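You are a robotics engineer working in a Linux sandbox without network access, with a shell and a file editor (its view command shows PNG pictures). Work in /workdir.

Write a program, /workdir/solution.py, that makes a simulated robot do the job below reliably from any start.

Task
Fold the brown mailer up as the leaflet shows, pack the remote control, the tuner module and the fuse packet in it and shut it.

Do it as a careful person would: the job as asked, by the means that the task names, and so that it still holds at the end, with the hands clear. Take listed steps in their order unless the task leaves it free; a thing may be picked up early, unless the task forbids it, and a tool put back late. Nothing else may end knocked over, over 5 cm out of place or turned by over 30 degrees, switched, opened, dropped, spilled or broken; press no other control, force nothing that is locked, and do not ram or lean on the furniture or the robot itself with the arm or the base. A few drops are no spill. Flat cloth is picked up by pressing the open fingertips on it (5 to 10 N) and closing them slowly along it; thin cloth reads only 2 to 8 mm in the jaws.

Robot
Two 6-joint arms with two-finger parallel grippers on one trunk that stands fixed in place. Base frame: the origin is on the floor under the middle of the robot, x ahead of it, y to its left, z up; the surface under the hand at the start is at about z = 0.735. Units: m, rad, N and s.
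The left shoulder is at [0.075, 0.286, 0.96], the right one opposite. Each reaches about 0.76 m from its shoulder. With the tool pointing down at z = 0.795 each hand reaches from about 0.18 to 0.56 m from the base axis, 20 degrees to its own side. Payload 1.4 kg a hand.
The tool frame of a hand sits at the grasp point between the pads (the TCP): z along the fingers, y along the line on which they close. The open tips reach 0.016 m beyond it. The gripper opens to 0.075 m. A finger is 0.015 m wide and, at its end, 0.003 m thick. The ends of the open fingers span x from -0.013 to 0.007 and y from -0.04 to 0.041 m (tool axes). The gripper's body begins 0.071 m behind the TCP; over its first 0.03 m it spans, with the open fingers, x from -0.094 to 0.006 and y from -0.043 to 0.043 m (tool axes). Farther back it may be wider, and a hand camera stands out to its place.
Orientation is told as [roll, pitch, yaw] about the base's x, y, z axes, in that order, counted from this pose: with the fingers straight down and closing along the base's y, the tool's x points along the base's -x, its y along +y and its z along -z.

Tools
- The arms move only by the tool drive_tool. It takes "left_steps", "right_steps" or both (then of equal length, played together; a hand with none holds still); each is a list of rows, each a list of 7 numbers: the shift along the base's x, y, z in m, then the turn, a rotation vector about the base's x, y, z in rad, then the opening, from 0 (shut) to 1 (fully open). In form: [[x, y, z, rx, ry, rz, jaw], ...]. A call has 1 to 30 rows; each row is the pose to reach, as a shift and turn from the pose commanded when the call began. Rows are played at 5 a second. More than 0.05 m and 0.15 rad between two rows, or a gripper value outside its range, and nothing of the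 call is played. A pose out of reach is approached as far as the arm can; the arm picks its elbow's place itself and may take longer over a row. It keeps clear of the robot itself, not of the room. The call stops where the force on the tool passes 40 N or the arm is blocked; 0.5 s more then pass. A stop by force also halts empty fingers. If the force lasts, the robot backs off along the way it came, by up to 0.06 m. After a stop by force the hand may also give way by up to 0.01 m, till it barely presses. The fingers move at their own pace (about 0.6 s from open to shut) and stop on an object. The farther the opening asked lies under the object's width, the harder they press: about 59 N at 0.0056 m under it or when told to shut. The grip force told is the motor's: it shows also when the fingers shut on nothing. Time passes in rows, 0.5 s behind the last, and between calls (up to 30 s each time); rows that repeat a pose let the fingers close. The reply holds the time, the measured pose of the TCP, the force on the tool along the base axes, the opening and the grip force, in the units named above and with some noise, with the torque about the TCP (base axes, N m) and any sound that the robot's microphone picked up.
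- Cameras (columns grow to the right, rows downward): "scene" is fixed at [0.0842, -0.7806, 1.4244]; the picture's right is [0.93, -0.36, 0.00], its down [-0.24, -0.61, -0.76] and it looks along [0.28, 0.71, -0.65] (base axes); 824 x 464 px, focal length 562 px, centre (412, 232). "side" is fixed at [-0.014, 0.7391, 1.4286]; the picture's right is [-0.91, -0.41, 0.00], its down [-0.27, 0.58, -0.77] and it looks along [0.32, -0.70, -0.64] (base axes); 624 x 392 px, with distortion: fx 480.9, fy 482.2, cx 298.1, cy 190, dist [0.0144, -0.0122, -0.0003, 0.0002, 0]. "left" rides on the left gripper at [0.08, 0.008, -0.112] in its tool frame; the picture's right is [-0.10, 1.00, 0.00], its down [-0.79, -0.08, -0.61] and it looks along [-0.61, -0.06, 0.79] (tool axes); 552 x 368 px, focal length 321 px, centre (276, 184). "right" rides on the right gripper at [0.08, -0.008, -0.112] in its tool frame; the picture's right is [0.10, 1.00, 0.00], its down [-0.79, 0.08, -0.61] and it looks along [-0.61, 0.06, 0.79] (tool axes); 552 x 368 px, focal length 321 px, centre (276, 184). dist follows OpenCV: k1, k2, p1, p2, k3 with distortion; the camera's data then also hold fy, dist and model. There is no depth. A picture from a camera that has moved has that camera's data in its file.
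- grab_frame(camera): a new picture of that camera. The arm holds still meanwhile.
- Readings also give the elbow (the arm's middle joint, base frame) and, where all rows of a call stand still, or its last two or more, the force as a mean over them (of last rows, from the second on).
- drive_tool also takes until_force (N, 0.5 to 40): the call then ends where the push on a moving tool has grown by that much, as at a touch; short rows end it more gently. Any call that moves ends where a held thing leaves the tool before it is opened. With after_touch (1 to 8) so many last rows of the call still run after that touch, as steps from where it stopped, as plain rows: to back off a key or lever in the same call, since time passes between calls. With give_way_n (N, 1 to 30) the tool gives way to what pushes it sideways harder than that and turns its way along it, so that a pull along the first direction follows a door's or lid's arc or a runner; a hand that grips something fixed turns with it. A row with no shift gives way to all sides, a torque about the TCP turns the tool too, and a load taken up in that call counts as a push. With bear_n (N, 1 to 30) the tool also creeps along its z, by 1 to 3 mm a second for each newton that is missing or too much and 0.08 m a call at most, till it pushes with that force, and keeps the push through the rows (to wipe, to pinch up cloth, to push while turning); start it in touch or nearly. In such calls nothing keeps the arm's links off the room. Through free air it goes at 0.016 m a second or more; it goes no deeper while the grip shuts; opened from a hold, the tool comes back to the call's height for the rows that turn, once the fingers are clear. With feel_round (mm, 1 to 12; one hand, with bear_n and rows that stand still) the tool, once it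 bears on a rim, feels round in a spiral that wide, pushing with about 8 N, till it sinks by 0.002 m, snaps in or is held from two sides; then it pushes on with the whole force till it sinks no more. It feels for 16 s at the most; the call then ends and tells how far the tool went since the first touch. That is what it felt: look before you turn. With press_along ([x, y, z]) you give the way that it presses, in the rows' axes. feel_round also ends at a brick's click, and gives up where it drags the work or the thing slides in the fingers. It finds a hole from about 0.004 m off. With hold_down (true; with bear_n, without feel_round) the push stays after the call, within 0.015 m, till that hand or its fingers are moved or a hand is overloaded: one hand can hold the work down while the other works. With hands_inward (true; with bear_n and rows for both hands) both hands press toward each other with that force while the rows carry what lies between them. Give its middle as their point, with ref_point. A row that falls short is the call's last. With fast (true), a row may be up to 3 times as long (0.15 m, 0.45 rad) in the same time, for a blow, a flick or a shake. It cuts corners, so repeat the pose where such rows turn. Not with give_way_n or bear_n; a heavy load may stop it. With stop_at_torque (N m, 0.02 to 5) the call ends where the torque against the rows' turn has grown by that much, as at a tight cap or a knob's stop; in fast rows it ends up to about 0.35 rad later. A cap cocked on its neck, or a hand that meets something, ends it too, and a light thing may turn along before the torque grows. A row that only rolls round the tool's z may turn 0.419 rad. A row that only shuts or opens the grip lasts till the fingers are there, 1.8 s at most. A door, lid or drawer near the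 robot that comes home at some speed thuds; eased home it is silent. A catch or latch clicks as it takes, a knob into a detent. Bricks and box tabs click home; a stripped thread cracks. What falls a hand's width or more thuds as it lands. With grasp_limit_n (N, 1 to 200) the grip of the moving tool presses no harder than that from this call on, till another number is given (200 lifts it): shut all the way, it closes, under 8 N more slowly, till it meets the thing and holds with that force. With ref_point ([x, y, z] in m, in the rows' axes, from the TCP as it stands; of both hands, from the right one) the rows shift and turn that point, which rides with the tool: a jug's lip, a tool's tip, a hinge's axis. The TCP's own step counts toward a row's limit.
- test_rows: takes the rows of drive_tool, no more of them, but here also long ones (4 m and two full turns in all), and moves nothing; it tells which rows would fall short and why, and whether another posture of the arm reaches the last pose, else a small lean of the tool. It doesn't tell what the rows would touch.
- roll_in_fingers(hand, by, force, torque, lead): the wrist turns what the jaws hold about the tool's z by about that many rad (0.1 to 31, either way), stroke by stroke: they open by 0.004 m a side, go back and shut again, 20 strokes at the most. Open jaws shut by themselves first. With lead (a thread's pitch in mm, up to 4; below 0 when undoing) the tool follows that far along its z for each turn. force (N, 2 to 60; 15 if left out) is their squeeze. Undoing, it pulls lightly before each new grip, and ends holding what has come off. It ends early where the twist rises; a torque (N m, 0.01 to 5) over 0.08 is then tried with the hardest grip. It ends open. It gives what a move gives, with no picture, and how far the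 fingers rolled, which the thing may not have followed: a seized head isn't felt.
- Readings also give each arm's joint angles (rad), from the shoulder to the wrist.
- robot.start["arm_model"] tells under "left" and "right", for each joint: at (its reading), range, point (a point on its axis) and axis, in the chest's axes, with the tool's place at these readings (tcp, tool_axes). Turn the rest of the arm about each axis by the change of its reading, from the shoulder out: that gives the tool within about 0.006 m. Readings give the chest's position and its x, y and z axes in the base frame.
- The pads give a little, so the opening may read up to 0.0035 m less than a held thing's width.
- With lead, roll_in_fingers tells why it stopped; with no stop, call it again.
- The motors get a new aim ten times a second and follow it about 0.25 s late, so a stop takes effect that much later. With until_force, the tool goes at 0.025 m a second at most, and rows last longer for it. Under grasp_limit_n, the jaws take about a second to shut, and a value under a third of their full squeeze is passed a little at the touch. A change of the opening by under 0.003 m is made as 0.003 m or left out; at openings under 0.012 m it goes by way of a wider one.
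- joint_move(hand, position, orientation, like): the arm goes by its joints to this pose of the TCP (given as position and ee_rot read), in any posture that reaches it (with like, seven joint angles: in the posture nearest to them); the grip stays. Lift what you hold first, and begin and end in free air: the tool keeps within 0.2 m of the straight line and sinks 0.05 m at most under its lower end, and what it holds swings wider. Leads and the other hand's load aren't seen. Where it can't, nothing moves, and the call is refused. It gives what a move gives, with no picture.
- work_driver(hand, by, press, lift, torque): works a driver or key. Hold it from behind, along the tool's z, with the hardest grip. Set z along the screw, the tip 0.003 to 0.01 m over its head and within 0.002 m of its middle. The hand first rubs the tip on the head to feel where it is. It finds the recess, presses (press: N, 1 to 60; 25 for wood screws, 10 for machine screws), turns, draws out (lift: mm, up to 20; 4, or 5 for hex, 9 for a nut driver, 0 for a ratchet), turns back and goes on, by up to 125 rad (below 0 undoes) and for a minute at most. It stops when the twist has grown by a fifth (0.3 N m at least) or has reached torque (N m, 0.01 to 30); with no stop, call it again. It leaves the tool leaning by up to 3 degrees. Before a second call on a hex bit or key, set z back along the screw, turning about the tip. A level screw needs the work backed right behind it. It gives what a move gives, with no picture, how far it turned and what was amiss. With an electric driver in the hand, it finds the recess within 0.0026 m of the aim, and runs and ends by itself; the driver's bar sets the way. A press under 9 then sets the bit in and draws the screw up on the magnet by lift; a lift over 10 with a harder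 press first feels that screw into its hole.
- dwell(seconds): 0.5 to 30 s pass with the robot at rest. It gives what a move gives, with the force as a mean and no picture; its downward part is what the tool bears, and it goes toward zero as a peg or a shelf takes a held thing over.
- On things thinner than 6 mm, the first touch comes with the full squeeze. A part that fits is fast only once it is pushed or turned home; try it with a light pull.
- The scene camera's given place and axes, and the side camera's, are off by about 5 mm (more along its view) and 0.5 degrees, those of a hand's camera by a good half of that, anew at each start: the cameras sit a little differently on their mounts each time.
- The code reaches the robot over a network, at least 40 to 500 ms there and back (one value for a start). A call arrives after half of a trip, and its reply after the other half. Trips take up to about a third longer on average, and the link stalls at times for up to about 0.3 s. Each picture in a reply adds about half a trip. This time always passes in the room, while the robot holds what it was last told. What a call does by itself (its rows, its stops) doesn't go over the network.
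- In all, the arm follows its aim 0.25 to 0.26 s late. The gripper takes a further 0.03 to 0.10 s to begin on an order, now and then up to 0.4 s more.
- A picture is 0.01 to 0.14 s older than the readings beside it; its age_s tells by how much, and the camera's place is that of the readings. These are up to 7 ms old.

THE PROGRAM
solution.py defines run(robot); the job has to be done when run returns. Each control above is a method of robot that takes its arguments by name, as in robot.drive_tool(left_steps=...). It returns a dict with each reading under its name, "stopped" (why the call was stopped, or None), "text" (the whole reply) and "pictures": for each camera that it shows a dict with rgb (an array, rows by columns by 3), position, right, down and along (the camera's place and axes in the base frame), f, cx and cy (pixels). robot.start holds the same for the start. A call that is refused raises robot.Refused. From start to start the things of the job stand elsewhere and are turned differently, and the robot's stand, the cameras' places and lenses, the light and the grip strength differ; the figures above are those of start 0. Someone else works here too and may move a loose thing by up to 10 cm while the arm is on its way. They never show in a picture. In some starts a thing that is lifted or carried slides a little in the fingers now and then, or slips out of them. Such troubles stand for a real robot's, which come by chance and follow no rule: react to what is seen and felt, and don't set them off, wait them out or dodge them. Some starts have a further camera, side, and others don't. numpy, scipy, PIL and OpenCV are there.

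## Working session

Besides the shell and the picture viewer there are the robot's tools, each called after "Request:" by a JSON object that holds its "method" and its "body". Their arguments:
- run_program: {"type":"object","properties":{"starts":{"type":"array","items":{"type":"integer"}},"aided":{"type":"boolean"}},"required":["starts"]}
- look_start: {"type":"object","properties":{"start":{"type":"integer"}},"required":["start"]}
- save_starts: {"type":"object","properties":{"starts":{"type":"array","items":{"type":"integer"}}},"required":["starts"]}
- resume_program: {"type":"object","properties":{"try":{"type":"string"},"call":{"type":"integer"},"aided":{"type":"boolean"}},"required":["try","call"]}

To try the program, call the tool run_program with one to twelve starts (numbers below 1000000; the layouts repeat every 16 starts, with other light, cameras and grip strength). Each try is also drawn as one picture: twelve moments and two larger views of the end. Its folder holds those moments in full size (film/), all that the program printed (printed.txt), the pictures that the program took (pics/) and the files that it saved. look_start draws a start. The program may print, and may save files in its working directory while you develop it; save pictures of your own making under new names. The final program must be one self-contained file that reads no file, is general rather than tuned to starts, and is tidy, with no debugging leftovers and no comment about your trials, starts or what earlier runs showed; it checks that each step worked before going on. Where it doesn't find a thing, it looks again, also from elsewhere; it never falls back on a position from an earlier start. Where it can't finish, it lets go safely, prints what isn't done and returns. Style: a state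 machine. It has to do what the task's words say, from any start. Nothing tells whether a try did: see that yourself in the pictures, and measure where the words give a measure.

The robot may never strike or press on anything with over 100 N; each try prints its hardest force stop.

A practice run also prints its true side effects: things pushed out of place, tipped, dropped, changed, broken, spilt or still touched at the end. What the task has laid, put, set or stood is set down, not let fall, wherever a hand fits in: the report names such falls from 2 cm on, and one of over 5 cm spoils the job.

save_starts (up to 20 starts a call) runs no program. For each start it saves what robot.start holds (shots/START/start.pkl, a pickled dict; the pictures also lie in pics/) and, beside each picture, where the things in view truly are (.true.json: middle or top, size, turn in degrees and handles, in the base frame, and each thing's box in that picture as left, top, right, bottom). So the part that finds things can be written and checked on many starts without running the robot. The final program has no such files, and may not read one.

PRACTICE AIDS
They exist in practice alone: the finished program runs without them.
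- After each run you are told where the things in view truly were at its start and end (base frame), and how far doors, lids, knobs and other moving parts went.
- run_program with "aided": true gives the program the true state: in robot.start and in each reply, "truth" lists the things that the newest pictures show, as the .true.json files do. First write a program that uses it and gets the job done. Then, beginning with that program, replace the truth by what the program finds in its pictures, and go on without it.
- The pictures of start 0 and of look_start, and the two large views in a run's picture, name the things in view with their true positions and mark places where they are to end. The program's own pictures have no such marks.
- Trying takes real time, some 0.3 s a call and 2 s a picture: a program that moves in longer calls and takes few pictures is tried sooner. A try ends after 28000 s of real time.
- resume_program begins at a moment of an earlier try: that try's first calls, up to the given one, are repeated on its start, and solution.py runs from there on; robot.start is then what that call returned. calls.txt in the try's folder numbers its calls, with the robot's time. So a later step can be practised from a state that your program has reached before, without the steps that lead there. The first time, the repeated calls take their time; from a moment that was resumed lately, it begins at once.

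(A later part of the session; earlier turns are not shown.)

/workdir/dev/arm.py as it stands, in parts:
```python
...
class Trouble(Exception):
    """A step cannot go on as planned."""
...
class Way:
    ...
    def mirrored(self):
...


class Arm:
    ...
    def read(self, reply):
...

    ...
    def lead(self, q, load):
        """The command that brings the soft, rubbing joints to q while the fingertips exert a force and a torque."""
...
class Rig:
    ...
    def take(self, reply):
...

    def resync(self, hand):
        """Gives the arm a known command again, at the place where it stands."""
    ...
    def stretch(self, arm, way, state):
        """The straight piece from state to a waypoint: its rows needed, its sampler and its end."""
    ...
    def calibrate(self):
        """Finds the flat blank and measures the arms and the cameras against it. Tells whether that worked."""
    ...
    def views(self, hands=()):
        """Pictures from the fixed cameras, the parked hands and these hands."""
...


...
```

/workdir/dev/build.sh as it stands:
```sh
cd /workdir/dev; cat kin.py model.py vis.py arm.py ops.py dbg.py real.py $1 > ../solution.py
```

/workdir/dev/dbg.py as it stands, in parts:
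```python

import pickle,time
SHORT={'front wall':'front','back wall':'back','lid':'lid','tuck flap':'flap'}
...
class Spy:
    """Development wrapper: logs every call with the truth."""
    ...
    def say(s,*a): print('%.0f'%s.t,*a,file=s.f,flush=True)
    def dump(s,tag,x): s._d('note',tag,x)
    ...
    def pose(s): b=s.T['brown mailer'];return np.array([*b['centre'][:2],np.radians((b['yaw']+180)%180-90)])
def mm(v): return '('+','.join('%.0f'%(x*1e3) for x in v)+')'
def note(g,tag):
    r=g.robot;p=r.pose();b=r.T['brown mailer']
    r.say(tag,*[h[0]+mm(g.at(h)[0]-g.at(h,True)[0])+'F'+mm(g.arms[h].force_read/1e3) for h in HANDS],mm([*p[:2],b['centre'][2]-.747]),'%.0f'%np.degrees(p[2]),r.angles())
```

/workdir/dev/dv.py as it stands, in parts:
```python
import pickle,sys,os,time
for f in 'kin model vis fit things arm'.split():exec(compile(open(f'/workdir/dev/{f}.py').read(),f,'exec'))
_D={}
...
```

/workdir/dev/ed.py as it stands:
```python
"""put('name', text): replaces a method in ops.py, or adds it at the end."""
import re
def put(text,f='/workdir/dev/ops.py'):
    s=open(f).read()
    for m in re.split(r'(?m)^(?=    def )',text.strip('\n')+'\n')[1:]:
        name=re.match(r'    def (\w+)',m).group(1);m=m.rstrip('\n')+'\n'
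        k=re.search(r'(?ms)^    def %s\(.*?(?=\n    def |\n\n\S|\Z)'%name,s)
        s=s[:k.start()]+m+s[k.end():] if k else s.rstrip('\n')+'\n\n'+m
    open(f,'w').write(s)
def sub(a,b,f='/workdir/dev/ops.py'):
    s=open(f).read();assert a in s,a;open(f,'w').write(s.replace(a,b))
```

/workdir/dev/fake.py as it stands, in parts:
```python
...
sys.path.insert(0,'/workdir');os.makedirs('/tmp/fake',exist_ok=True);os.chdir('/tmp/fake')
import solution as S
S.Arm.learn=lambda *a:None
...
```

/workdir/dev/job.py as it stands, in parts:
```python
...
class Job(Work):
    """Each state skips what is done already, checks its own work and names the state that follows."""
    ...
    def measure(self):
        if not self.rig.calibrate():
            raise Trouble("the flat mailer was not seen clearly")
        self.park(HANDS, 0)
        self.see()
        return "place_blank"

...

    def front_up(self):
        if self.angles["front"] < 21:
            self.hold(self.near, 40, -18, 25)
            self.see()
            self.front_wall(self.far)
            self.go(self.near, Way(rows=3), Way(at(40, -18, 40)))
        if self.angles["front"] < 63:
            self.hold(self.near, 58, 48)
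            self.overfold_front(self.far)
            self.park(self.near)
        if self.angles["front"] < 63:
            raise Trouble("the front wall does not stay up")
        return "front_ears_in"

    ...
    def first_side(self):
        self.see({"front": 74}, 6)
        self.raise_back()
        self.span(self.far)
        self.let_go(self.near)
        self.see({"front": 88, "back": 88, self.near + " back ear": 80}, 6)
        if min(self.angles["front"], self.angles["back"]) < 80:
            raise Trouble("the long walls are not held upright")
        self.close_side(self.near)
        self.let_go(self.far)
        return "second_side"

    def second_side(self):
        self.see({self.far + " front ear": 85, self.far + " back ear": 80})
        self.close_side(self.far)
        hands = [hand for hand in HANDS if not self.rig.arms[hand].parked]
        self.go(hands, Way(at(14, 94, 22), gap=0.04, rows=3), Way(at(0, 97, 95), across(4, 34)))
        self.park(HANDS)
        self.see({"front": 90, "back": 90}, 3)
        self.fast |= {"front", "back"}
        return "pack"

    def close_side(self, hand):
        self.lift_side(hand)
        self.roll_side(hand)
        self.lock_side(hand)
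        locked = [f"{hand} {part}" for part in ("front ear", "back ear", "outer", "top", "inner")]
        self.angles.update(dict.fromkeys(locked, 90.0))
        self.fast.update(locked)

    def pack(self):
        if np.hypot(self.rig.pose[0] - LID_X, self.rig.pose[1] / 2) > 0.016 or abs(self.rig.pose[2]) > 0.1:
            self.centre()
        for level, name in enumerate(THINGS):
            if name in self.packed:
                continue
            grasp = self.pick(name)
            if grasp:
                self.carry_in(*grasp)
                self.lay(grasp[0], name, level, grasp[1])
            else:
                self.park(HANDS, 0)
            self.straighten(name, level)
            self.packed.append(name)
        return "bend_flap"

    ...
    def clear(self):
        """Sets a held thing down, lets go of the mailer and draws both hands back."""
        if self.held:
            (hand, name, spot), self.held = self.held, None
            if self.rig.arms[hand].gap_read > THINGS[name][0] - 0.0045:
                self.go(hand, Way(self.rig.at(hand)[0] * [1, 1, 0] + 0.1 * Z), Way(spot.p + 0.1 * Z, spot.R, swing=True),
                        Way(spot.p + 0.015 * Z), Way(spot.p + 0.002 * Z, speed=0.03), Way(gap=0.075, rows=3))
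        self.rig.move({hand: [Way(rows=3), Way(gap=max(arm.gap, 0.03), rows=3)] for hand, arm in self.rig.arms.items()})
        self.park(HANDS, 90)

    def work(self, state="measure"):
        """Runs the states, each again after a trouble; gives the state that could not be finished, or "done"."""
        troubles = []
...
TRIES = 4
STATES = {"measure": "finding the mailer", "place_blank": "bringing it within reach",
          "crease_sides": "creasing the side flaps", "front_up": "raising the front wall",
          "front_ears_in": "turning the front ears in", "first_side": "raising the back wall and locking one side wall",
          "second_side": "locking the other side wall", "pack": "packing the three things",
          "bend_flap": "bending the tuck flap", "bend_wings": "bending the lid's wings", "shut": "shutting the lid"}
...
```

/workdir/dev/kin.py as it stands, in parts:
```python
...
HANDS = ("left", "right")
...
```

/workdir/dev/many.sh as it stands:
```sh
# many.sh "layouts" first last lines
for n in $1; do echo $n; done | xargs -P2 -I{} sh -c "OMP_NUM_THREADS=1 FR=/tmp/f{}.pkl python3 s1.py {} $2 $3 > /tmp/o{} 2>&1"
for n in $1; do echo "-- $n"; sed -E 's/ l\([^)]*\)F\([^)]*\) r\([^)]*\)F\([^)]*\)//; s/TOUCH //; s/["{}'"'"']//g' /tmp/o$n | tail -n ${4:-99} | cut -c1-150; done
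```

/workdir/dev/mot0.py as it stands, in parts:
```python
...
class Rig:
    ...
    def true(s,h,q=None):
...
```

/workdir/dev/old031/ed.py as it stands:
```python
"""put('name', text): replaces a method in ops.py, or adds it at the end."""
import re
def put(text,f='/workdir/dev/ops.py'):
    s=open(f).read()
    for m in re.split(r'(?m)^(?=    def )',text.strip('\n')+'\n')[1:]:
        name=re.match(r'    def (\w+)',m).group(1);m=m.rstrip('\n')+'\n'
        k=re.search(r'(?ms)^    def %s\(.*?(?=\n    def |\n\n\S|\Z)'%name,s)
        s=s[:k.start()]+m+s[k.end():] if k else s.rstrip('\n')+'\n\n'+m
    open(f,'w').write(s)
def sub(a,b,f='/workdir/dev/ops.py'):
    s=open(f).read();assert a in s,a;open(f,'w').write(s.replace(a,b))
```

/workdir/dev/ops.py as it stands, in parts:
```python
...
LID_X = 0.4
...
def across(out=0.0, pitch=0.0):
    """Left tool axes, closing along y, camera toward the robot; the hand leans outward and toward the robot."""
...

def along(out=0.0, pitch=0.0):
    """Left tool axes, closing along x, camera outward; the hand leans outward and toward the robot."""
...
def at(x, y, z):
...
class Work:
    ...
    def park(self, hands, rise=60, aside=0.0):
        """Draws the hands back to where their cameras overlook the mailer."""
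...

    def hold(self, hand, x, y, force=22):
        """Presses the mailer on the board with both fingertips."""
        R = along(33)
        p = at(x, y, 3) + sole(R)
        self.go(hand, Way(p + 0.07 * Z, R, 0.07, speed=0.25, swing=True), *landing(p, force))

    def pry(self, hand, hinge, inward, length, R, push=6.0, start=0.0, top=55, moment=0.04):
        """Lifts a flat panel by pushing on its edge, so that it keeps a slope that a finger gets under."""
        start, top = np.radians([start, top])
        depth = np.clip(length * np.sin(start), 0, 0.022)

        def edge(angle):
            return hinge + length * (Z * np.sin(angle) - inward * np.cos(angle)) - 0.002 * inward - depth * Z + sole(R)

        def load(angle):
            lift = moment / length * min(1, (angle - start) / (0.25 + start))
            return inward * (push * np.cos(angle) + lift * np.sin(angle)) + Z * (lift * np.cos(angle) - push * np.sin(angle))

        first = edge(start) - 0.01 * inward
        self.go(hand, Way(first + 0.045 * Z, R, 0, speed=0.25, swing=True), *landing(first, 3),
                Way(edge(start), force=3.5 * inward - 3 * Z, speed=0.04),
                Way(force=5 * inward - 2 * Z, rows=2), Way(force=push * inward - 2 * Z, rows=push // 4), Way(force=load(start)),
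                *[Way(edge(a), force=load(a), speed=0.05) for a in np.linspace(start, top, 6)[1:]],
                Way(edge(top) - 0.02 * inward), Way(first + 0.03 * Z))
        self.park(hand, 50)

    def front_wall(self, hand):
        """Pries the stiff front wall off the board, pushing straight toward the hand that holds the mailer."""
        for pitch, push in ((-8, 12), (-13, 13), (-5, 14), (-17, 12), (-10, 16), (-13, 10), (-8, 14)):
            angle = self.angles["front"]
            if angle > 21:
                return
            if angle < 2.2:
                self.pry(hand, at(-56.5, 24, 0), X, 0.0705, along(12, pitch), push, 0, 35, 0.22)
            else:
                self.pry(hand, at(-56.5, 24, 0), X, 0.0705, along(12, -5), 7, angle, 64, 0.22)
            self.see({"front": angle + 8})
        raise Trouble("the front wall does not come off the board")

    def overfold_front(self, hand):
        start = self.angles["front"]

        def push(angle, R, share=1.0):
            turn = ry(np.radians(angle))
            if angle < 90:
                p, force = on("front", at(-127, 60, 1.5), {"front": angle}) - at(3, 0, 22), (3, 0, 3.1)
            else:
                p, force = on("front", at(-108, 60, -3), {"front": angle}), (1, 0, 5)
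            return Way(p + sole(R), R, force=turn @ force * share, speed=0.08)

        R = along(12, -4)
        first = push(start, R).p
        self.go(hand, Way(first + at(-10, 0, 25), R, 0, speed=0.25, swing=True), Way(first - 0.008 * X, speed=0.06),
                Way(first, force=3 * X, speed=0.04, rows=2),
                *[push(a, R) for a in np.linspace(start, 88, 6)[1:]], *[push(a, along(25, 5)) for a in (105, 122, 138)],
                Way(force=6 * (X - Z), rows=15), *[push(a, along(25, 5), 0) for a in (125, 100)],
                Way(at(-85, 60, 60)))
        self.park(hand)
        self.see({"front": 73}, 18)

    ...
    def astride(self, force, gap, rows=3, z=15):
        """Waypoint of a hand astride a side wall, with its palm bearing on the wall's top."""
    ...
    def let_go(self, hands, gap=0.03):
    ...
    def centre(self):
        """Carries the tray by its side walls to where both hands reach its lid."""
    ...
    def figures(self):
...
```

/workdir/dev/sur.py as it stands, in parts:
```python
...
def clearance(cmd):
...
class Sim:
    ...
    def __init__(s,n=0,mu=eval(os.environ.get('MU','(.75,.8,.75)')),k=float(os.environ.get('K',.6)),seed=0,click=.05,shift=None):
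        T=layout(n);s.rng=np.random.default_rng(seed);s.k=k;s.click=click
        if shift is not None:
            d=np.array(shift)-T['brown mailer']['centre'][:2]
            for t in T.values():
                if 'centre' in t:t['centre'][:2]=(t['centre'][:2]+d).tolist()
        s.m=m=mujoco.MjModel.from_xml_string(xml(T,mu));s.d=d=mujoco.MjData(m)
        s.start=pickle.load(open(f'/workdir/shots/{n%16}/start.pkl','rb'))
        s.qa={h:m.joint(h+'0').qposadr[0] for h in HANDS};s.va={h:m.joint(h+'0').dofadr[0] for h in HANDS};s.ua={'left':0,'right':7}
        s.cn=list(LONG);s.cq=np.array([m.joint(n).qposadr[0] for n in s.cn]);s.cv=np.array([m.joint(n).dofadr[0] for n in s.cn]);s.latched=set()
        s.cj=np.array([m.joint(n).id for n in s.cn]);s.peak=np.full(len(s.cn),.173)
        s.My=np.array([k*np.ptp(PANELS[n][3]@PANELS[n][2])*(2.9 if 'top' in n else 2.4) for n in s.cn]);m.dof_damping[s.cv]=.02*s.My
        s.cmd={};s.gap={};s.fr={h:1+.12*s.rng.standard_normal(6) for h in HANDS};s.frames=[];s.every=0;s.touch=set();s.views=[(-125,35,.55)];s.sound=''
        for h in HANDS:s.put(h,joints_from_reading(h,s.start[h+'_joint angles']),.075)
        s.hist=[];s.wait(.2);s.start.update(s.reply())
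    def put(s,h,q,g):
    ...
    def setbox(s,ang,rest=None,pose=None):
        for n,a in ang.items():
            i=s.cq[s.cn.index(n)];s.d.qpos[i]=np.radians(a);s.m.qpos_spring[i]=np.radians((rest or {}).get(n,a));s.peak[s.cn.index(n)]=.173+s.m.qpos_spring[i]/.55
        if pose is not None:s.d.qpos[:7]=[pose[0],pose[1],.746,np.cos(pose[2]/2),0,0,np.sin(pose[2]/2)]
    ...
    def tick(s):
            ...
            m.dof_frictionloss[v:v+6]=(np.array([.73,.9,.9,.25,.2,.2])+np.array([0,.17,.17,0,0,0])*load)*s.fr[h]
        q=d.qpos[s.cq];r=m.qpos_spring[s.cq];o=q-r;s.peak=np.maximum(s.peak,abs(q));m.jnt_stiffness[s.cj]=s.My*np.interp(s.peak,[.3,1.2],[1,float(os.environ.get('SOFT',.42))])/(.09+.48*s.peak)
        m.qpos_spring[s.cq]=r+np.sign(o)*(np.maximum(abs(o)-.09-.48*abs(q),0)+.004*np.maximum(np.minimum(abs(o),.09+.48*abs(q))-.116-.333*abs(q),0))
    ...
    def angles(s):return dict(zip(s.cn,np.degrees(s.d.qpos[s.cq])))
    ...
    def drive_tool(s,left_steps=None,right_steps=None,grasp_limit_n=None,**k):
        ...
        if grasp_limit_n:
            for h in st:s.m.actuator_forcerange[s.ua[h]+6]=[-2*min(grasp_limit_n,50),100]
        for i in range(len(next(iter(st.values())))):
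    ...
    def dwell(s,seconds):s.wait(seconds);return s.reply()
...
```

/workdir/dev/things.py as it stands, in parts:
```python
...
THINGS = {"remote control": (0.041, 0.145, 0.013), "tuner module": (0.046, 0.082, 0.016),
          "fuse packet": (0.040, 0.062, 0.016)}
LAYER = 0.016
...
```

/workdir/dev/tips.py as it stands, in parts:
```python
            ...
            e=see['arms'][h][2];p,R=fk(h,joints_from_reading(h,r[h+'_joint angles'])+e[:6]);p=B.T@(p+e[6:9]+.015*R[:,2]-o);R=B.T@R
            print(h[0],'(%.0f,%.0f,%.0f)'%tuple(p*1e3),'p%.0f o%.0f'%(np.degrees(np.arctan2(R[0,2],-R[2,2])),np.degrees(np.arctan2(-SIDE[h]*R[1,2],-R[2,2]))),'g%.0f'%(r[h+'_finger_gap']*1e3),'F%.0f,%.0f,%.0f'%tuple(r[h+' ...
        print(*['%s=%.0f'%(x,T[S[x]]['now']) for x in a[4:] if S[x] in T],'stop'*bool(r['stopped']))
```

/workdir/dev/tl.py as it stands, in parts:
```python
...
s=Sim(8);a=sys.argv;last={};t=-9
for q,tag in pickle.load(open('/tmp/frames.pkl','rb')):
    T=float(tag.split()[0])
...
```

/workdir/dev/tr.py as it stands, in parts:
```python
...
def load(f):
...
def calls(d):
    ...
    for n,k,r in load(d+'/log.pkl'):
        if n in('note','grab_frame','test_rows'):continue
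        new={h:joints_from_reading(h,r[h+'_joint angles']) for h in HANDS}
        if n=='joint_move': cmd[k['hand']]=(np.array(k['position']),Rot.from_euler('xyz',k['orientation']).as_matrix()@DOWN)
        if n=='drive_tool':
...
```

```bash
cd /workdir/dev; python3 - <<'EOF'
from ed import *
J='job.py'
sub('''        self.let_go(self.far)
        return "second_side"''','''        return "second_side"''',J)
put('''
    def second_side(self):
        if self.rig.arms[self.near].parked:
            self.go(self.near, Way(at(0, 97, 95), across(4, 34), 0.04, speed=0.25, swing=True), Way(at(14, 94, 28)),
                    self.astride(3, 16), self.astride(10, 16))
        else:
            self.let_go(self.far)
        self.see({self.far + " front ear": 85, self.far + " back ear": 80})
        self.close_side(self.far)
        self.fast |= {"front", "back"}
        self.angles.update({"front": 90, "back": 90})
        return "release"

    def release(self):
        if not self.rig.arms[self.near].parked:
            self.go(HANDS, Way(at(14, 94, 22), gap=0.04, rows=3), Way(at(0, 97, 95), across(4, 34)))
        self.park(HANDS)
        self.see()
        if np.hypot(self.rig.pose[0] - LID_X, self.rig.pose[1] / 2) > 0.018 or abs(self.rig.pose[2]) > 0.1:
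            self.centre()
        return "pack"
''',J)
s=open(J).read();i=s.index('\n    def release');m=s[i:];s=s[:i].replace('\n    def pack(self)',m+'\n    def pack(self)')
s=s.replace('''        if np.hypot(self.rig.pose[0] - LID_X, self.rig.pose[1] / 2) > 0.016 or abs(self.rig.pose[2]) > 0.1:
            self.centre()
''','')
s=s.replace('''        self.park(HANDS, 90)
''','''        self.park(HANDS, 90)
        if not self.fast:
            self.angles.update({"front": min(self.angles["front"], 74), "back": min(self.angles["back"], 44)})
''')
open(J,'w').write(s)
sub("+'F'+mm(g.arms[h].force_read/1e3)","+'F()'",'dbg.py')
sub("return {1}","",'dbg.py') if 0 else 0
EOF
cat > real.py <<'EOF'


import inspect,traceback,base64,builtins
class Stop(Exception):pass
def short(k):return ''.join(w[0] for w in k.split()) if ' ' in k else k
_Fit=Fit
def Fit(views,expected,spread):
    cams=[(v.name,v.C,v.R,v.grey) for v in views];f=_Fit(views,expected,spread);r=SPY;g=RIG
    if AIDED:r.dwell(seconds=.5)
    st=[x.function for x in inspect.stack()[2:4]];true=f.figures.copy()
    if AIDED:
        if not hasattr(g,'offset'):g.offset=g.pose-r.pose()
        p=r.pose()+g.offset;true=np.array([p[0]*1e3,p[1]*1e3,np.degrees(p[2])]+[r.fresh[k]['now'] if k in r.fresh else f.figures[i+3] for i,k in enumerate(FIGURES[3:])])
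    else:r.T.update({k:{'now':a} for k,a in zip(FIGURES[3:],true[3:])})
    e=f.figures-true
    r.say(st[0],'(%.0f,%.0f,%.0f)'%tuple(true[:3]),r.angles(),*['q%.2f'%f.quality]*int(f.quality<.68),*['?%s%+.0f'%(short(FIGURES[k]),e[k]) for k in range(19) if abs(e[k])>(3.5,3.5,1.5,3,5)[min(k,4)]])
    r.dump('see',dict(tag=st[0],fresh=list(r.fresh),true=true,expected=expected,spread=spread,got=f.figures,cams=cams,arms={h:(a.q,a.heading,a.errors,a.gap_read) for h,a in g.arms.items()},pose=np.array([*true[:2]/1e3,np.radians(true[2])])))
    return f
_look=Rig.look
def look(s,c):v=_look(s,c);v.name=c;return v
Rig.look=look
_find=find_thing
def find_thing(views,name,centre,reach):
    f=_find(views,name,centre,reach);t=SPY.T.get(name)
    SPY.dump('find',dict(name=name,centre=centre,reach=reach,cams=[(v.name,v.C,v.R,v.grey,np.packbits(v.free>.5)) for v in views],got=f))
    SPY.say('find',name[:4],reach,f and (mm(f[0][:2]-t['centre'][:2]-RIG.offset[:2])+'%.0f'%((np.degrees(f[1])-t['yaw'])%180-90) if t else '')+' at'+mm(f[0][:2]-RIG.pose[:2]));return f
def print(*a,**k):
    if 'file' in k:builtins.print(*a,**k)
    else:SPY.say('TROUBLE',*a,[f.name for f in traceback.extract_tb(__import__('sys').exc_info()[2])][2:5])
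def run(robot):
    global SPY,RIG,AIDED
    r=SPY=Spy(robot);AIDED='truth' in robot.start
    if STATE:
        g=RIG=Rig.__new__(Rig);g.robot=r;j=Job(g);A,G,JJ,r.T,r.n=pickle.loads(base64.b64decode(STATE));g.__dict__.update(G);j.__dict__.update(JJ);g.arms={};r.angles()
        for h in HANDS:g.arms[h]=Arm.__new__(Arm);g.arms[h].__dict__.update(A[h])
    else:g=RIG=Rig(r);j=Job(g)
    names=list(STATES)
    def wrap(n,f):
        def state(s):
            r.dump('state',(n,r.n,base64.b64encode(pickle.dumps(({h:a.__dict__ for h,a in g.arms.items()},{k:v for k,v in g.__dict__.items() if k not in('robot','arms')},{k:v for k,v in j.__dict__.items() if k not in('rig','go')},r.T,r.n))).decode()))
            if n=='place_blank':r.say('cal',[(len(a.sights),round(a.misfit)) for a in g.arms.values()],list(g.greys)[2:])
            if names.index(n)>names.index(LAST):raise Stop
            r.say('==',n,r.n);return f(s)
        return state
    exec(PRE,globals(),dict(r=r,g=g,j=j))
    for n in names:setattr(Job,n,wrap(n,getattr(Job,n)))
    try:r.say('END',j.work(FIRST))
    except Stop:r.say('END stop')
    except Exception:r.say('CRASH',traceback.format_exc()[-500:])
EOF
cat > mk.py <<'EOF'
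"""mk.py FIRST LAST [RUN [K]]: builds solution.py for these states, resuming from the Kth start of FIRST in RUN. mk.py final: the real one."""
import sys,os
from tr import load
a=sys.argv;state=None;parts=''.join(open(f+'.py').read() for f in 'kin model vis fit things arm ops job'.split())
if len(a)>3:
    n,k,state=[x[2] for x in load('../runs/%s/log.pkl'%a[3].replace('s','_start')) if x[:2]==('note','state') and x[2][0]==a[1]][int(a[4]) if len(a)>4 else 0];print('call',k)
if a[1]!='final':parts+=open('dbg.py').read()+open('real.py').read()+f'FIRST,LAST,STATE={a[1]!r},{a[2]!r},{state!r}\nPRE={os.environ.get("PRE","")!r}\n'
compile(parts,'solution','exec');open('../solution.py','w').write(parts)
EOF
cat > s1.py <<'EOF'
"""s1.py LAYOUT FIRST LAST: runs these states in the surrogate, from the saved state before FIRST."""
from sur import *
import inspect,traceback
for f in('vis','fit','things','arm','ops','job','dbg'):exec(compile(open(f'/workdir/dev/{f}.py').read(),f,'exec'))
class J(Job):
    def locate(s,views,n,centre,reach,floor=BOARD_Z):
        t=s.rig.robot.T[n];return (np.array([*t['centre'][:2],floor+.002]),np.radians(t['yaw']+90)) if np.linalg.norm(t['centre'][:2]-centre[:2])<reach else None
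    def pry(s,hands,hinge,inward,*a,**k):
        Job.pry(s,hands,hinge,inward,*a,**k)
        if inward[0] and sim.angles()['front']<3:sim.setbox({'front':24});s.rig.robot.dwell(seconds=.2)
    def see(s,*a,**k):
        r=s.rig.robot;g=s.rig;N=r._r.rng.standard_normal
        g.pose=r.pose()+noise*N(3)*[1e-3,1e-3,.005];s.angles.update({k:t['now']+noise*N() for k,t in r.T.items() if 'now' in t});note(g,inspect.stack()[1].function)
n=int(sys.argv[1]);names=list(STATES);a=names.index(sys.argv[2]);b=names.index(sys.argv[3]);noise=float(os.environ.get('NOISE',0));TRIES=int(os.environ.get('TRIES',1))
sim=Sim(n,seed=n);sim.every=.2;g=Rig(Spy(sim,sys.stdout));j=J(g);g.pose=g.robot.pose();g.look=lambda c:None
for h,arm in g.arms.items():arm.errors[6:9]=noise*1e-3*sim.rng.standard_normal(3);g.resync(h)
j.park(HANDS,0)
MF=('qpos_spring','jnt_stiffness','dof_damping','actuator_forcerange');DF=('qpos','qvel','ctrl');SF=('cmd','gap','hist','peak','latched')
if a>1:
    M,D,t,Ss,g.arms,g.pose,jd=pickle.load(open(f'/tmp/st_{n}_{names[a]}.pkl','rb'));sim.d.time=t;sim.__dict__.update(Ss);j.__dict__.update(jd);sim.frames=[]
    for k in MF:getattr(sim.m,k)[:]=M[k]
    for k in DF:getattr(sim.d,k)[:]=D[k]
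    g.take(g.robot.dwell(seconds=.1));g.robot.angles()
def wrap(name,f):
    def state(s):
        pickle.dump(({k:getattr(sim.m,k).copy() for k in MF},{k:getattr(sim.d,k).copy() for k in DF},sim.d.time,{k:getattr(sim,k) for k in SF},g.arms,g.pose,{k:v for k,v in j.__dict__.items() if k not in('rig','go')}),open(f'/tmp/st_{n}_{name}.pkl','wb'))
        if names.index(name)>b:sys.exit()
        try:return f(s)
        except Trouble as e:print('TROUBLE',[f'{f.name}:{f.lineno}' for f in traceback.extract_tb(e.__traceback__) if f.filename=='ops']);raise
    return state
for k in names:setattr(J,k,wrap(k,getattr(J,k)))
exec(os.environ.get('PRE',''))
try:print('END',j.work(names[a]))
finally: pickle.dump(sim.frames,open(os.environ.get('FR','/tmp/frames.pkl'),'wb'))
EOF
sed -i 's/"second_side": "locking the other side wall", "pack"/"second_side": "locking the other side wall", "release": "setting the tray straight", "pack"/' job.py
cat > lg.sh <<'EOF'
# lg.sh RUN [lines] [pattern]: compact logs of all starts of a run
for d in /workdir/runs/$(echo $1 | sed 's/s/_start/; s/^[0-9]*$/&*/'); do echo "-- $(basename $d)"; sed -E 's/\(the readings.*//; s/; the commanded pose is now the measured one//; s/stopped in //; s/the force on the tool passed its limit at//; s/the held thing left the tool/left/' $d/log.txt | grep -v '==' | grep -vE '^[0-9]+ [a-z_]+ \([^)]*\) $' | grep -E "${3:-.}" | tail -n ${2:-99} | cut -c1-220; done
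EOF
sh many.sh "8 1" place_blank shut | grep -vE '^[0-9]+ [a-z_]+ \([^)]*\) -?[0-9]+ $'
```

```text
-- 8
24 back_ear (360,5,-0) -0 lbe=23
38 back_ear (360,5,-0) -0 lbe=94
52 pry_side (360,5,-0) 0 li=33
74 back_ear (360,5,-0) -0 rbe=23
88 back_ear (360,5,-0) -0 rbe=94
102 pry_side (360,5,-0) -0 ri=32
117 !  arms: (-32, 30)
119 !  arms: (-32, 2)
122 !  arms: (-12, 3)
122 front_wall (360,5,-0) -0 front=8
129 !  arms: (-27, 27), right-body: (9, 19)
132 !  arms: (-24, 6), right-body: (12, 10), left link2/right link3
135 !  right-body: (12, 2), arms: (-6, 3)
135 front_wall (361,5,-0) 0 front=18
142 !  arms: (-27, 27), right-body: (12, 18)
144 !  arms: (-26, 5), left link2/right link3
147 !  arms: (-8, 3)
147 front_wall (361,5,-0) 0 front=22
167 overfold_front (361,5,-0) 0 front=69
176 front_ears_in (360,6,-0) -0 front=86
188 front_ear (360,5,-0) -0 lfe=93
192 front_ears_in (360,5,-0) -0 front=69
197 front_ears_in (359,5,-0) -0 front=87
209 front_ear (359,5,-0) -0 rfe=93
214 first_side (359,6,-0) -0 front=69
238 raise_back (407,4,-0) 0 back=89 lbe=87 rbe=88
249 first_side (408,4,-0) 0 front=83 lbe=94 rbe=96
261 lift_side (408,4,-0) 1 lo=37 li=13
281 !  sound: a click
286 second_side (408,4,-0) 1 front=88 lbe=91 lo=89 lt=90 li=90
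298 lift_side (408,4,-0) 1 ro=38 ri=9
312 !  sound: a click
325 release (408,5,-0) 1 rbe=90 ro=90 rt=90 ri=90
415 crease_flap (406,5,-0) 0 flap=33
437 crease_wings (401,5,-0) -0 lw=54 rw=54
451 flatten_wings (401,5,-0) -1 lw=92 rw=91
456 tuck (401,5,-0) -1 lid=3 flap=131
469 tuck (400,6,-0) -0 lid=84 flap=94
489 press_lid (400,6,-0) -0 lid=88 flap=91
END done
-- 1
33 back_ear (391,-105,-0) -0 rbe=21
47 back_ear (391,-105,-0) -0 rbe=93
61 pry_side (391,-105,-0) -0 ri=31
83 back_ear (391,-105,-0) -0 lbe=18
97 back_ear (391,-105,-0) -0 lbe=95
111 pry_side (391,-105,-0) -0 li=31
126 !  arms: (-46, 27), left link3/right link2
128 !  arms: (-46, 3), left link3/right link2
131 !  arms: (-29, 4)
132 front_wall (392,-105,-0) -0 front=23
151 overfold_front (392,-105,-0) -0 front=68
160 front_ears_in (390,-105,-0) -0 front=86
172 front_ear (392,-104,-0) 1 rfe=94
176 front_ears_in (392,-104,-0) 1 front=68
181 front_ears_in (391,-103,-0) 1 front=86
193 front_ear (392,-103,-0) 0 lfe=93
198 first_side (392,-103,-0) 0 front=68
233 raise_back (406,-102,-0) 0 back=89 lbe=88 rbe=88
245 first_side (406,-102,-0) 0 front=91 lfe=89 rfe=100 rbe=93
256 lift_side (405,-103,0) -0 ro=37 ri=12
271 !  sound: a click
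282 second_side (405,-102,-0) -0 lfe=93 lbe=95 rfe=90 rbe=90 ro=90 rt=91 ri=90
294 lift_side (405,-102,-0) -0 lo=38 li=10
314 !  sound: a click
321 release (405,-101,-0) -0 front=88 lbe=91 lo=90 lt=90 li=90
335 centre (399,-20,-0) 0 lfe=90
438 crease_flap (398,-20,-0) 0 flap=34
460 crease_wings (392,-20,-0) 0 lw=53 rw=54
473 flatten_wings (392,-19,-0) 1 lw=92 rw=91
479 tuck (392,-19,-0) 1 lid=3 flap=132
492 tuck (390,-20,-0) 0 lid=83 flap=94
511 press_lid (390,-20,-0) 0 lid=87
END done
```

```bash
cd /workdir/dev; cat > cl.py <<'EOF'
from sur import *
for f in('vis','fit','things','arm','ops','job','dbg'):exec(compile(open(f'/workdir/dev/{f}.py').read(),f,'exec'))
class Fake:start=pickle.load(open('/workdir/shots/0/start.pkl','rb'))
g=Rig(Fake);j=Job(g)
def cmd(h,w,load=True):
    a=g.arms[h];w=w if h=='left' else w.mirrored();q,l,_=g.stretch(a,w,(a.aim,a.load,a.gap))[2];a.aim=q;a.heading*=0;return a.lead(q,l*load)
EOF
python3 - <<'EOF'
from cl import *
for hx,hy,ho,py,po in((58,48,33,60,12),(58,10,33,24,12),(58,10,42,24,20),(58,0,45,24,25),(30,0,45,24,25),(30,-18,45,24,30),(58,-18,45,24,30),(10,0,45,24,25),(30,20,40,24,18),(30,10,45,24,18)):
    o=[]
    for pose in((.355,0,0),(.39,.105,0),(.355,.1,0)):
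        g.pose=np.array(pose);c=[]
        for load in(0,1):
            for w in(Way(at(-137,py,50),along(po,-17)),Way(at(-115,py,30),along(po,-17),force=(12,0,0)),Way(at(-90,py,50),along(po,-5),force=(6,0,-4))):
                c.append(list(clearance({'left':cmd('left',Way(at(hx,hy,5),along(ho),force=-25*Z),load),'right':cmd('right',w,load)}).values()))
        o.append((np.min(c,0)*1e3).round())
    print(hx,hy,ho,py,po,*o,cmd('left',Way(at(hx,hy,5),along(ho),force=-25*Z)).round(2)[3:])
EOF
```

```text
58 48 33 60 12 [145.  31.  29.] [185.  66.  32.] [151.  31.  34.] [-1.1  -0.41 -1.28]
58 10 33 24 12 [144.  31.  -8.] [182.  66. -24.] [148.  31. -21.] [-1.12 -0.4  -1.16]
58 10 42 24 20 [140.  30.  10.] [181.  65.  10.] [146.  30.  10.] [-1.2  -0.49 -1.2 ]
58 0 45 24 25 [139.  30.  11.] [180.  65.  11.] [146.  30.  11.] [-1.24 -0.52 -1.18]
30 0 45 24 25 [112.  30.  -6.] [153.  65.  -6.] [119.  30.  -6.] [-1.32 -0.52 -1.15]
30 -18 45 24 30 [113.  30. -15.] [151.  64. -15.] [117.  30. -15.] [-1.34 -0.51 -1.09]
58 -18 45 24 30 [139.  30.   6.] [178.  64.   4.] [144.  30.   4.] [-1.26 -0.51 -1.12]
10 0 45 24 25 [ 94.  30. -17.] [134.  65. -17.] [ 99.  30. -17.] [-1.37 -0.52 -1.13]
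30 20 40 24 18 [114.  31.  -7.] [155.  66.  -7.] [121.  31.  -7.] [-1.25 -0.47 -1.2 ]
30 10 45 24 18 [112.  31.  -7.] [154.  66.  -7.] [120.  31.  -7.] [-1.31 -0.52 -1.19]
```

```bash
cd /workdir/dev; python3 - <<'EOF'
from cl import *
for hx,hy,ho,py,po in((58,48,33,60,12),(58,28,38,24,20),(58,25,39,22,24),(58,32,38,22,22)):
    o=[]
    for pose in((.355,0,0),(.39,.105,0)):
      for W in((Way(at(-137,py,50),along(po,-17)),Way(at(-115,py,30),along(po,-17),force=(12,0,0)),Way(at(-90,py,50),along(po,-5),force=(6,0,-4))),(Way(at(-55,60,52),along(po,-4),force=(3,0,-3)),Way(at(-20,60,40),along(25,5),force=(6,0,-6)))):
        g.pose=np.array(pose);c=[]
        for load in(0,1):
            for w in W:
                c.append(list(clearance({'left':cmd('left',Way(at(hx,hy,5),along(ho),force=-25*Z),load),'right':cmd('right',w,load)}).values()))
        o.append((np.min(c,0)*1e3).round())
    print(hx,hy,ho,py,po,*o)
EOF
```

```text
58 48 33 60 12 [145.  31.  29.] [145.  93.  18.] [185.  66.  32.] [185. 128.  18.]
58 28 38 24 20 [142.  30.  17.] [142.  93.  26.] [183.  65.  17.] [183. 127.  26.]
58 25 39 22 24 [141.  30.  19.] [141.  92.  25.] [182.  65.  19.] [182. 127.  25.]
58 32 38 22 22 [142.  30.  21.] [142.  93.  29.] [183.  65.  21.] [183. 127.  29.]
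```

```bash
cd /workdir/dev; python3 - <<'EOF'
from ed import *
sub("def hold(self, hand, x, y, force=22):","def hold(self, hand, x, y, out=33, force=22):");sub("R = along(33)\n        p = at(x, y, 3)","R = along(out)\n        p = at(x, y, 3)")
sub("along(12, pitch), push","along(21, pitch), push");sub("along(12, -5), 7,","along(21, -5), 7,");sub(", pushing straight toward the hand that holds the mailer",", pushing nearly in line with the hand that holds the mailer")
sub("        R = along(12, -4)\n","        R = along(16, -4)\n")
put('''
    def front_up(self):
        if self.angles["front"] < 63:
            self.hold(self.near, 58, 29, 38, 25)
            self.see()
            self.front_wall(self.far)
            self.overfold_front(self.far)
            self.park(self.near)
        if self.angles["front"] < 63:
            raise Trouble("the front wall does not stay up")
        return "front_ears_in"
''','job.py')
EOF
sh many.sh "8 1" front_up front_up; python3 mk.py measure shut
python3 - <<'EOF'
# dry run of calibrate/see code paths on recorded pictures
from tr import *
src=open('../solution.py').read();G={};exec(compile(src[:src.index('import pickle,time')],'sol','exec'),G)
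L=[x for x in load('../runs/031_start26/log.pkl') if x[0]!='note']
class R:
    start=L[0][2];i=0;Refused=KeyError
    def nxt(s,n,cam=None):
        s.i=next(i for i in range(s.i+1,len(L)) if L[i][0]==n and L[i][1].get('camera')==cam);return L[s.i][2]
    def joint_move(s,**k):return s.nxt('joint_move')
    def drive_tool(s,**k):return L[next(i for i in range(s.i+1,len(L)) if L[i][0]=='grab_frame')-1][2] if s.i<14 else L[12][2]
    def grab_frame(s,camera):
        if camera not in HANDS:return s.start
        if s.i>=14:return L[13 if camera=='left' else 14][2]
        return s.nxt('grab_frame',camera)
print([x[0][0] for x in L[:18]])
g=G['Rig'](R());print(g.calibrate(),g.pose*1e3,[(len(a.sights),a.misfit) for a in g.arms.values()],g.greys)
j=G['Job'](g);j.see(hands=HANDS);print(j.figures());print(j.locate(g.views(HANDS),'fuse packet',g.pose,.68))
EOF
```

```text
-- 8
111 front_up (360,5,-0) -0 
117 !  right-body: (8, 19)
123 front_wall (360,5,-0) 0 front=9
130 !  right-body: (8, 18)
132 !  right-body: (12, 9)
135 !  right-body: (12, 2)
135 front_wall (360,5,-0) 0 front=25
148 overfold_front (360,5,-0) 0 front=69
-- 1
119 front_up (391,-105,-0) -0 
132 front_wall (391,-105,-0) -0 front=23
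146 overfold_front (391,-105,-0) -0 front=68
['s', 'j', 'j', 'd', 'g', 'g', 'd', 'g', 'g', 'd', 'g', 'g', 'd', 'g', 'g', 'd', 'd', 'd']
True [457. -39.   0.] [(5, np.float64(7.064532824258205)), (5, np.float64(11.681578006264221))] {'left': np.float32(0.13189507), 'right': np.float32(0.11342018), 'scene': np.float32(0.14599101), 'side': np.float32(0.09376268)}
[457. -39.   0.  -0.  -0.   0.   0.  -0.  -1.  -0.   1.  -0.  -1.  -0.  -1.  -0.   1.  -0.  -0.]
(array([ 0., -0.,  1.]), np.float64(0.052359877559829876))
```

```bash
cd /workdir/dev; python3 - <<'EOF'
from ed import *
sub("        self.go(hand, Way(first + 0.045 * Z, R, 0,","        over = first + 0.016 * inward + 0.055 * Z\n        self.go(hand, Way(over, R, 0,")
sub("Way(first + 0.03 * Z))\n        self.park(hand, 50)","Way(first + 0.026 * Z), Way(over))\n        self.park(hand, 25)")
EOF
sh many.sh "8 6" place_blank front_up | grep -E '!|--|front'; python3 mk.py measure shut
```

```text
-- 8
111 front_up (360,5,-0) -0 
118 !  right-body: (11, 18)
124 front_wall (361,5,-0) 0 front=9
130 !  right-body: (8, 17)
136 front_wall (361,5,-0) 0 front=25
149 overfold_front (361,5,-0) 0 front=69
-- 6
121 front_up (355,-47,-0) -2 
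127 !  left-body: (7, 16)
129 !  left-body: (12, 3)
132 front_wall (355,-47,-0) -2 front=9
139 !  left-body: (4, 17)
142 !  left-body: (9, 8)
145 front_wall (355,-47,-0) -2 front=25
158 overfold_front (355,-47,-0) -2 front=68
```

Request:
{"method": "run_program", "body": {"starts": [32,33,34,35,36,37,38,39,40,41], "aided": true}}

```text
start 32: the program ran to its end; ended at 613 s after 325 calls; force stops 0; side effects: none; picture: runs/033_start32/film.png
truly, at the start (base frame, m): brown mailer middle [0.317, -0.02, 0.747], turned -90.0 degrees; remote control middle [0.418, 0.393, 0.754], turned 67.0 degrees; brown mailer inside top [0.321, -0.02, 0.749], turned -90.0 degrees; tuner module middle [0.506, -0.393, 0.754], turned 96.0 degrees; fuse packet middle [0.272, -0.408, 0.754], turned -114.0 degrees; brown mailer left front ear middle [0.226, 0.1, 0.747], turned to -0.0 degrees (shut 90.0, open 0.0); brown mailer left outer wall middle [0.317, 0.114, 0.747], turned to 0.0 degrees (shut 90.0, open 0.0); brown mailer front wall middle [0.225, -0.02, 0.747], turned to 0.0 degrees (shut 90.0, open 0.0); brown mailer left wall top middle [0.317, 0.153, 0.747], turned to -0.0 degrees (shut 90.0, open 0.0); brown mailer left inner wall middle [0.317, 0.191, 0.747], turned to -0.0 degrees (shut 90.0, open 0.0); brown mailer left back ear middle [0.408, 0.1, 0.747], turned to 0.0 degrees (shut 90.0, open 0.0); black work board middle [0.397, -0.02, 0.74], turned -90.0 degrees; brown mailer back wall middle [0.409, -0.02, 0.747], turned to -0.0 degrees (shut 90.0, open 0.0); brown mailer right wall top middle [0.317, -0.193, 0.747], turned to -0.0 degrees (shut 90.0, open 0.0); brown mailer right outer wall middle [0.317, -0.154, 0.747], turned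 to 0.0 degrees (shut 90.0, open 0.0); brown mailer right inner wall middle [0.317, -0.231, 0.747], turned to -0.0 degrees (shut 90.0, open 0.0)
truly, at the end (base frame, m): brown mailer middle [0.395, -0.014, 0.747], turned -89.0 degrees; brown mailer left wall top middle [0.393, 0.082, 0.819], turned to 87.9 degrees (shut 90.0, open 0.0); brown mailer right wall top middle [0.397, -0.109, 0.819], turned to 88.4 degrees (shut 90.0, open 0.0); brown mailer left outer wall middle [0.393, 0.085, 0.783], turned to 89.6 degrees (shut 90.0, open 0.0); brown mailer right outer wall middle [0.397, -0.112, 0.783], turned to 89.6 degrees (shut 90.0, open 0.0); brown mailer left lid wing middle [0.395, 0.073, 0.79], turned to 91.4 degrees (shut 90.0, open 0.0); brown mailer right lid wing middle [0.399, -0.1, 0.79], turned to 90.1 degrees (shut 90.0, open 0.0); brown mailer left inner wall middle [0.393, 0.078, 0.784], turned to 91.5 degrees (shut 90.0, open 0.0); brown mailer right inner wall middle [0.397, -0.105, 0.784], turned to 91.0 degrees (shut 90.0, open 0.0); brown mailer lid middle [0.395, -0.014, 0.816], turned to 91.3 degrees (shut 90.0, open 0.0); brown mailer front wall middle [0.338, -0.015, 0.783], turned to 89.3 degrees (shut 90.0, open 0.0); brown mailer back wall middle [0.451, -0.012, 0.783], turned to 91.1 degrees (shut 90.0, open 0.0); black work board middle [0.397, -0.02, 0.74], turned -90.0 degrees
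truly, parts that move: brown mailer left front ear turns from 90 (shut) to 0 (open) degrees: -0 at the start, -1.2 to 169.4 on the way, 89.5 at the end; brown mailer left outer wall turns from 90 (shut) to 0 (open) degrees: 0 at the start, 0 to 90.4 on the way, 89.6 at the end; brown mailer front wall turns from 90 (shut) to 0 (open) degrees: 0 at the start, 0 to 134.3 on the way, 89.3 at the end; brown mailer left wall top turns from 90 (shut) to 0 (open) degrees: -0 at the start, -0.1 to 90.3 on the way, 87.9 at the end; brown mailer left inner wall turns from 90 (shut) to 0 (open) degrees: -0 at the start, -0 to 124 on the way, 91.5 at the end; brown mailer left back ear turns from 90 (shut) to 0 (open) degrees: 0 at the start, 0 to 172 on the way, 89.5 at the end; brown mailer back wall turns from 90 (shut) to 0 (open) degrees: -0 at the start, -0.2 to 91.1 on the way, 91.1 at the end; brown mailer right wall top turns from 90 (shut) to 0 (open) degrees: -0 at the start, -0 to 90.4 on the way, 88.4 at the end

start 33: the program ran to its end; ended at 811 s after 430 calls; force stops 2, the hardest at 40 N; side effects: none; picture: runs/033_start33/film.png
truly, at the start (base frame, m): brown mailer middle [0.409, -0.105, 0.747], turned -90.0 degrees; remote control middle [0.395, 0.272, 0.754], turned 8.0 degrees; brown mailer inside top [0.413, -0.105, 0.749], turned -90.0 degrees; tuner module middle [0.574, -0.333, 0.754], turned -23.0 degrees; fuse packet middle [0.409, -0.456, 0.754], turned 109.0 degrees; brown mailer right front ear middle [0.318, -0.224, 0.747], turned to -0.0 degrees (shut 90.0, open 0.0); brown mailer left front ear middle [0.319, 0.016, 0.747], turned to -0.0 degrees (shut 90.0, open 0.0); brown mailer right outer wall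 middle [0.408, -0.239, 0.747], turned to 0.0 degrees (shut 90.0, open 0.0); brown mailer right wall top middle [0.408, -0.278, 0.747], turned to -0.0 degrees (shut 90.0, open 0.0); brown mailer right inner wall middle [0.408, -0.316, 0.747], turned to -0.0 degrees (shut 90.0, open 0.0); brown mailer front wall middle [0.317, -0.104, 0.747], turned to 0.0 degrees (shut 90.0, open 0.0); brown mailer left outer wall middle [0.409, 0.029, 0.747], turned to 0.0 degrees (shut 90.0, open 0.0); brown mailer left wall top middle [0.409, 0.068, 0.747], turned to -0.0 degrees (shut 90.0, open 0.0); brown mailer left inner wall middle [0.41, 0.106, 0.747], turned to -0.0 degrees (shut 90.0, open 0.0); brown mailer right back ear middle [0.499, -0.225, 0.747], turned to 0.0 degrees (shut 90.0, open 0.0); black work board middle [0.489, -0.105, 0.74], turned -90.0 degrees
truly, at the end (base frame, m): brown mailer middle [0.397, -0.032, 0.747], turned -90.0 degrees; remote control middle [0.404, -0.03, 0.757], turned -1.0 degrees; tuner module middle [0.404, -0.047, 0.773], turned -177.0 degrees; fuse packet middle [0.405, -0.035, 0.789], turned -180.0 degrees; brown mailer right lid wing middle [0.413, -0.119, 0.864], turned to 89.8 degrees (shut 90.0, open 0.0); brown mailer tuck flap middle [0.394, -0.032, 0.938], turned to 49.4 degrees (shut 90.0, open 0.0); brown mailer lid middle [0.438, -0.032, 0.871], turned to 14.5 degrees (shut 90.0, open 0.0); brown mailer left lid wing middle [0.412, 0.054, 0.864], turned to 91.0 degrees (shut 90.0, open 0.0); brown mailer right wall top middle [0.398, -0.127, 0.819], turned to 87.4 degrees (shut 90.0, open 0.0); brown mailer left wall top middle [0.397, 0.063, 0.819], turned to 87.8 degrees (shut 90.0, open 0.0); brown mailer left front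 ear middle [0.365, 0.063, 0.782], turned to 89.5 degrees (shut 90.0, open 0.0); brown mailer left outer wall middle [0.397, 0.066, 0.783], turned to 89.6 degrees (shut 90.0, open 0.0); brown mailer right outer wall middle [0.398, -0.131, 0.783], turned to 89.6 degrees (shut 90.0, open 0.0); brown mailer right inner wall middle [0.398, -0.124, 0.784], turned to 92.0 degrees (shut 90.0, open 0.0); brown mailer left inner wall middle [0.397, 0.059, 0.784], turned to 91.6 degrees (shut 90.0, open 0.0); brown mailer back wall middle [0.453, -0.032, 0.783], turned to 91.1 degrees (shut 90.0, open 0.0)
truly, parts that move: brown mailer right front ear turns from 90 (shut) to 0 (open) degrees: -0 at the start, -1.1 to 172 on the way, 89.5 at the end; brown mailer left front ear turns from 90 (shut) to 0 (open) degrees: -0 at the start, -1.1 to 168 on the way, 89.5 at the end; brown mailer right outer wall turns from 90 (shut) to 0 (open) degrees: 0 at the start, 0 to 90.4 on the way, 89.6 at the end; brown mailer right wall top turns from 90 (shut) to 0 (open) degrees: -0 at the start, -0.1 to 89.9 on the way, 87.4 at the end; brown mailer right inner wall turns from 90 (shut) to 0 (open) degrees: -0 at the start, -0 to 123.2 on the way, 92 at the end; brown mailer front wall turns from 90 (shut) to 0 (open) degrees: 0 at the start, 0 to 134.9 on the way, 89.5 at the end; brown mailer left outer wall turns from 90 (shut) to 0 (open) degrees: 0 at the start, -0.1 to 90.4 on the way, 89.6 at the end; brown mailer left wall top turns from 90 (shut) to 0 (open) degrees: -0 at the start, -0 to 90.2 on the way, 87.8 at the end

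start 34: the program ran to its end; ended at 785 s after 402 calls; force stops 5, the hardest at 40 N; side effects: none; picture: runs/033_start34/film.png
truly, at the start (base frame, m): brown mailer middle [0.41, -0.087, 0.747], turned -89.0 degrees; remote control middle [0.469, 0.34, 0.754], turned -163.0 degrees; brown mailer inside top [0.414, -0.087, 0.749], turned -89.0 degrees; tuner module middle [0.599, -0.318, 0.754], turned 122.0 degrees; fuse packet middle [0.389, -0.507, 0.754], turned 56.0 degrees; brown mailer left front ear middle [0.318, 0.032, 0.747], turned to -0.0 degrees (shut 90.0, open 0.0); brown mailer right front ear middle [0.321, -0.208, 0.747], turned to -0.0 degrees (shut 90.0, open 0.0); brown mailer front wall middle [0.318, -0.088, 0.747], turned to 0.0 degrees (shut 90.0, open 0.0); brown mailer right wall top middle [0.412, -0.26, 0.747], turned to -0.0 degrees (shut 90.0, open 0.0); brown mailer right outer wall middle [0.412, -0.221, 0.747], turned to 0.0 degrees (shut 90.0, open 0.0); brown mailer left outer wall middle [0.409, 0.047, 0.747], turned to 0.0 degrees (shut 90.0, open 0.0); brown mailer right inner wall middle [0.413, -0.298, 0.747], turned to -0.0 degrees (shut 90.0, open 0.0); brown mailer left wall top middle [0.408, 0.086, 0.747], turned to -0.0 degrees (shut 90.0, open 0.0); brown mailer left inner wall middle [0.408, 0.124, 0.747], turned to -0.0 degrees (shut 90.0, open 0.0); brown mailer right back ear middle [0.502, -0.206, 0.747], turned to 0.0 degrees (shut 90.0, open 0.0); brown mailer left back ear middle [0.499, 0.034, 0.747], turned to 0.0 degrees (shut 90.0, open 0.0)
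truly, at the end (base frame, m): brown mailer middle [0.39, -0.031, 0.747], turned -89.0 degrees; tuner module middle [0.389, -0.042, 0.773], turned -178.0 degrees; fuse packet middle [0.394, -0.032, 0.789], turned -178.0 degrees; brown mailer right lid wing middle [0.404, -0.117, 0.861], turned to 91.0 degrees (shut 90.0, open 0.0); brown mailer tuck flap middle [0.383, -0.031, 0.94], turned to 34.9 degrees (shut 90.0, open 0.0); brown mailer left lid wing middle [0.401, 0.056, 0.861], turned to 91.4 degrees (shut 90.0, open 0.0); brown mailer right wall top middle [0.392, -0.126, 0.819], turned to 88.3 degrees (shut 90.0, open 0.0); brown mailer lid middle [0.427, -0.03, 0.87], turned to 19.1 degrees (shut 90.0, open 0.0); brown mailer left wall top middle [0.388, 0.064, 0.819], turned to 88.7 degrees (shut 90.0, open 0.0); brown mailer left front ear middle [0.356, 0.064, 0.782], turned to 89.5 degrees (shut 90.0, open 0.0); brown mailer left outer wall middle [0.388, 0.068, 0.783], turned to 89.6 degrees (shut 90.0, open 0.0); brown mailer right outer wall middle [0.392, -0.129, 0.783], turned to 89.6 degrees (shut 90.0, open 0.0); brown mailer right inner wall middle [0.392, -0.122, 0.784], turned to 91.1 degrees (shut 90.0, open 0.0); brown mailer left inner wall middle [0.388, 0.061, 0.784], turned to 90.8 degrees (shut 90.0, open 0.0); brown mailer back wall middle [0.446, -0.029, 0.783], turned to 90.6 degrees (shut 90.0, open 0.0); black work board middle [0.492, -0.086, 0.74], turned -89.0 degrees
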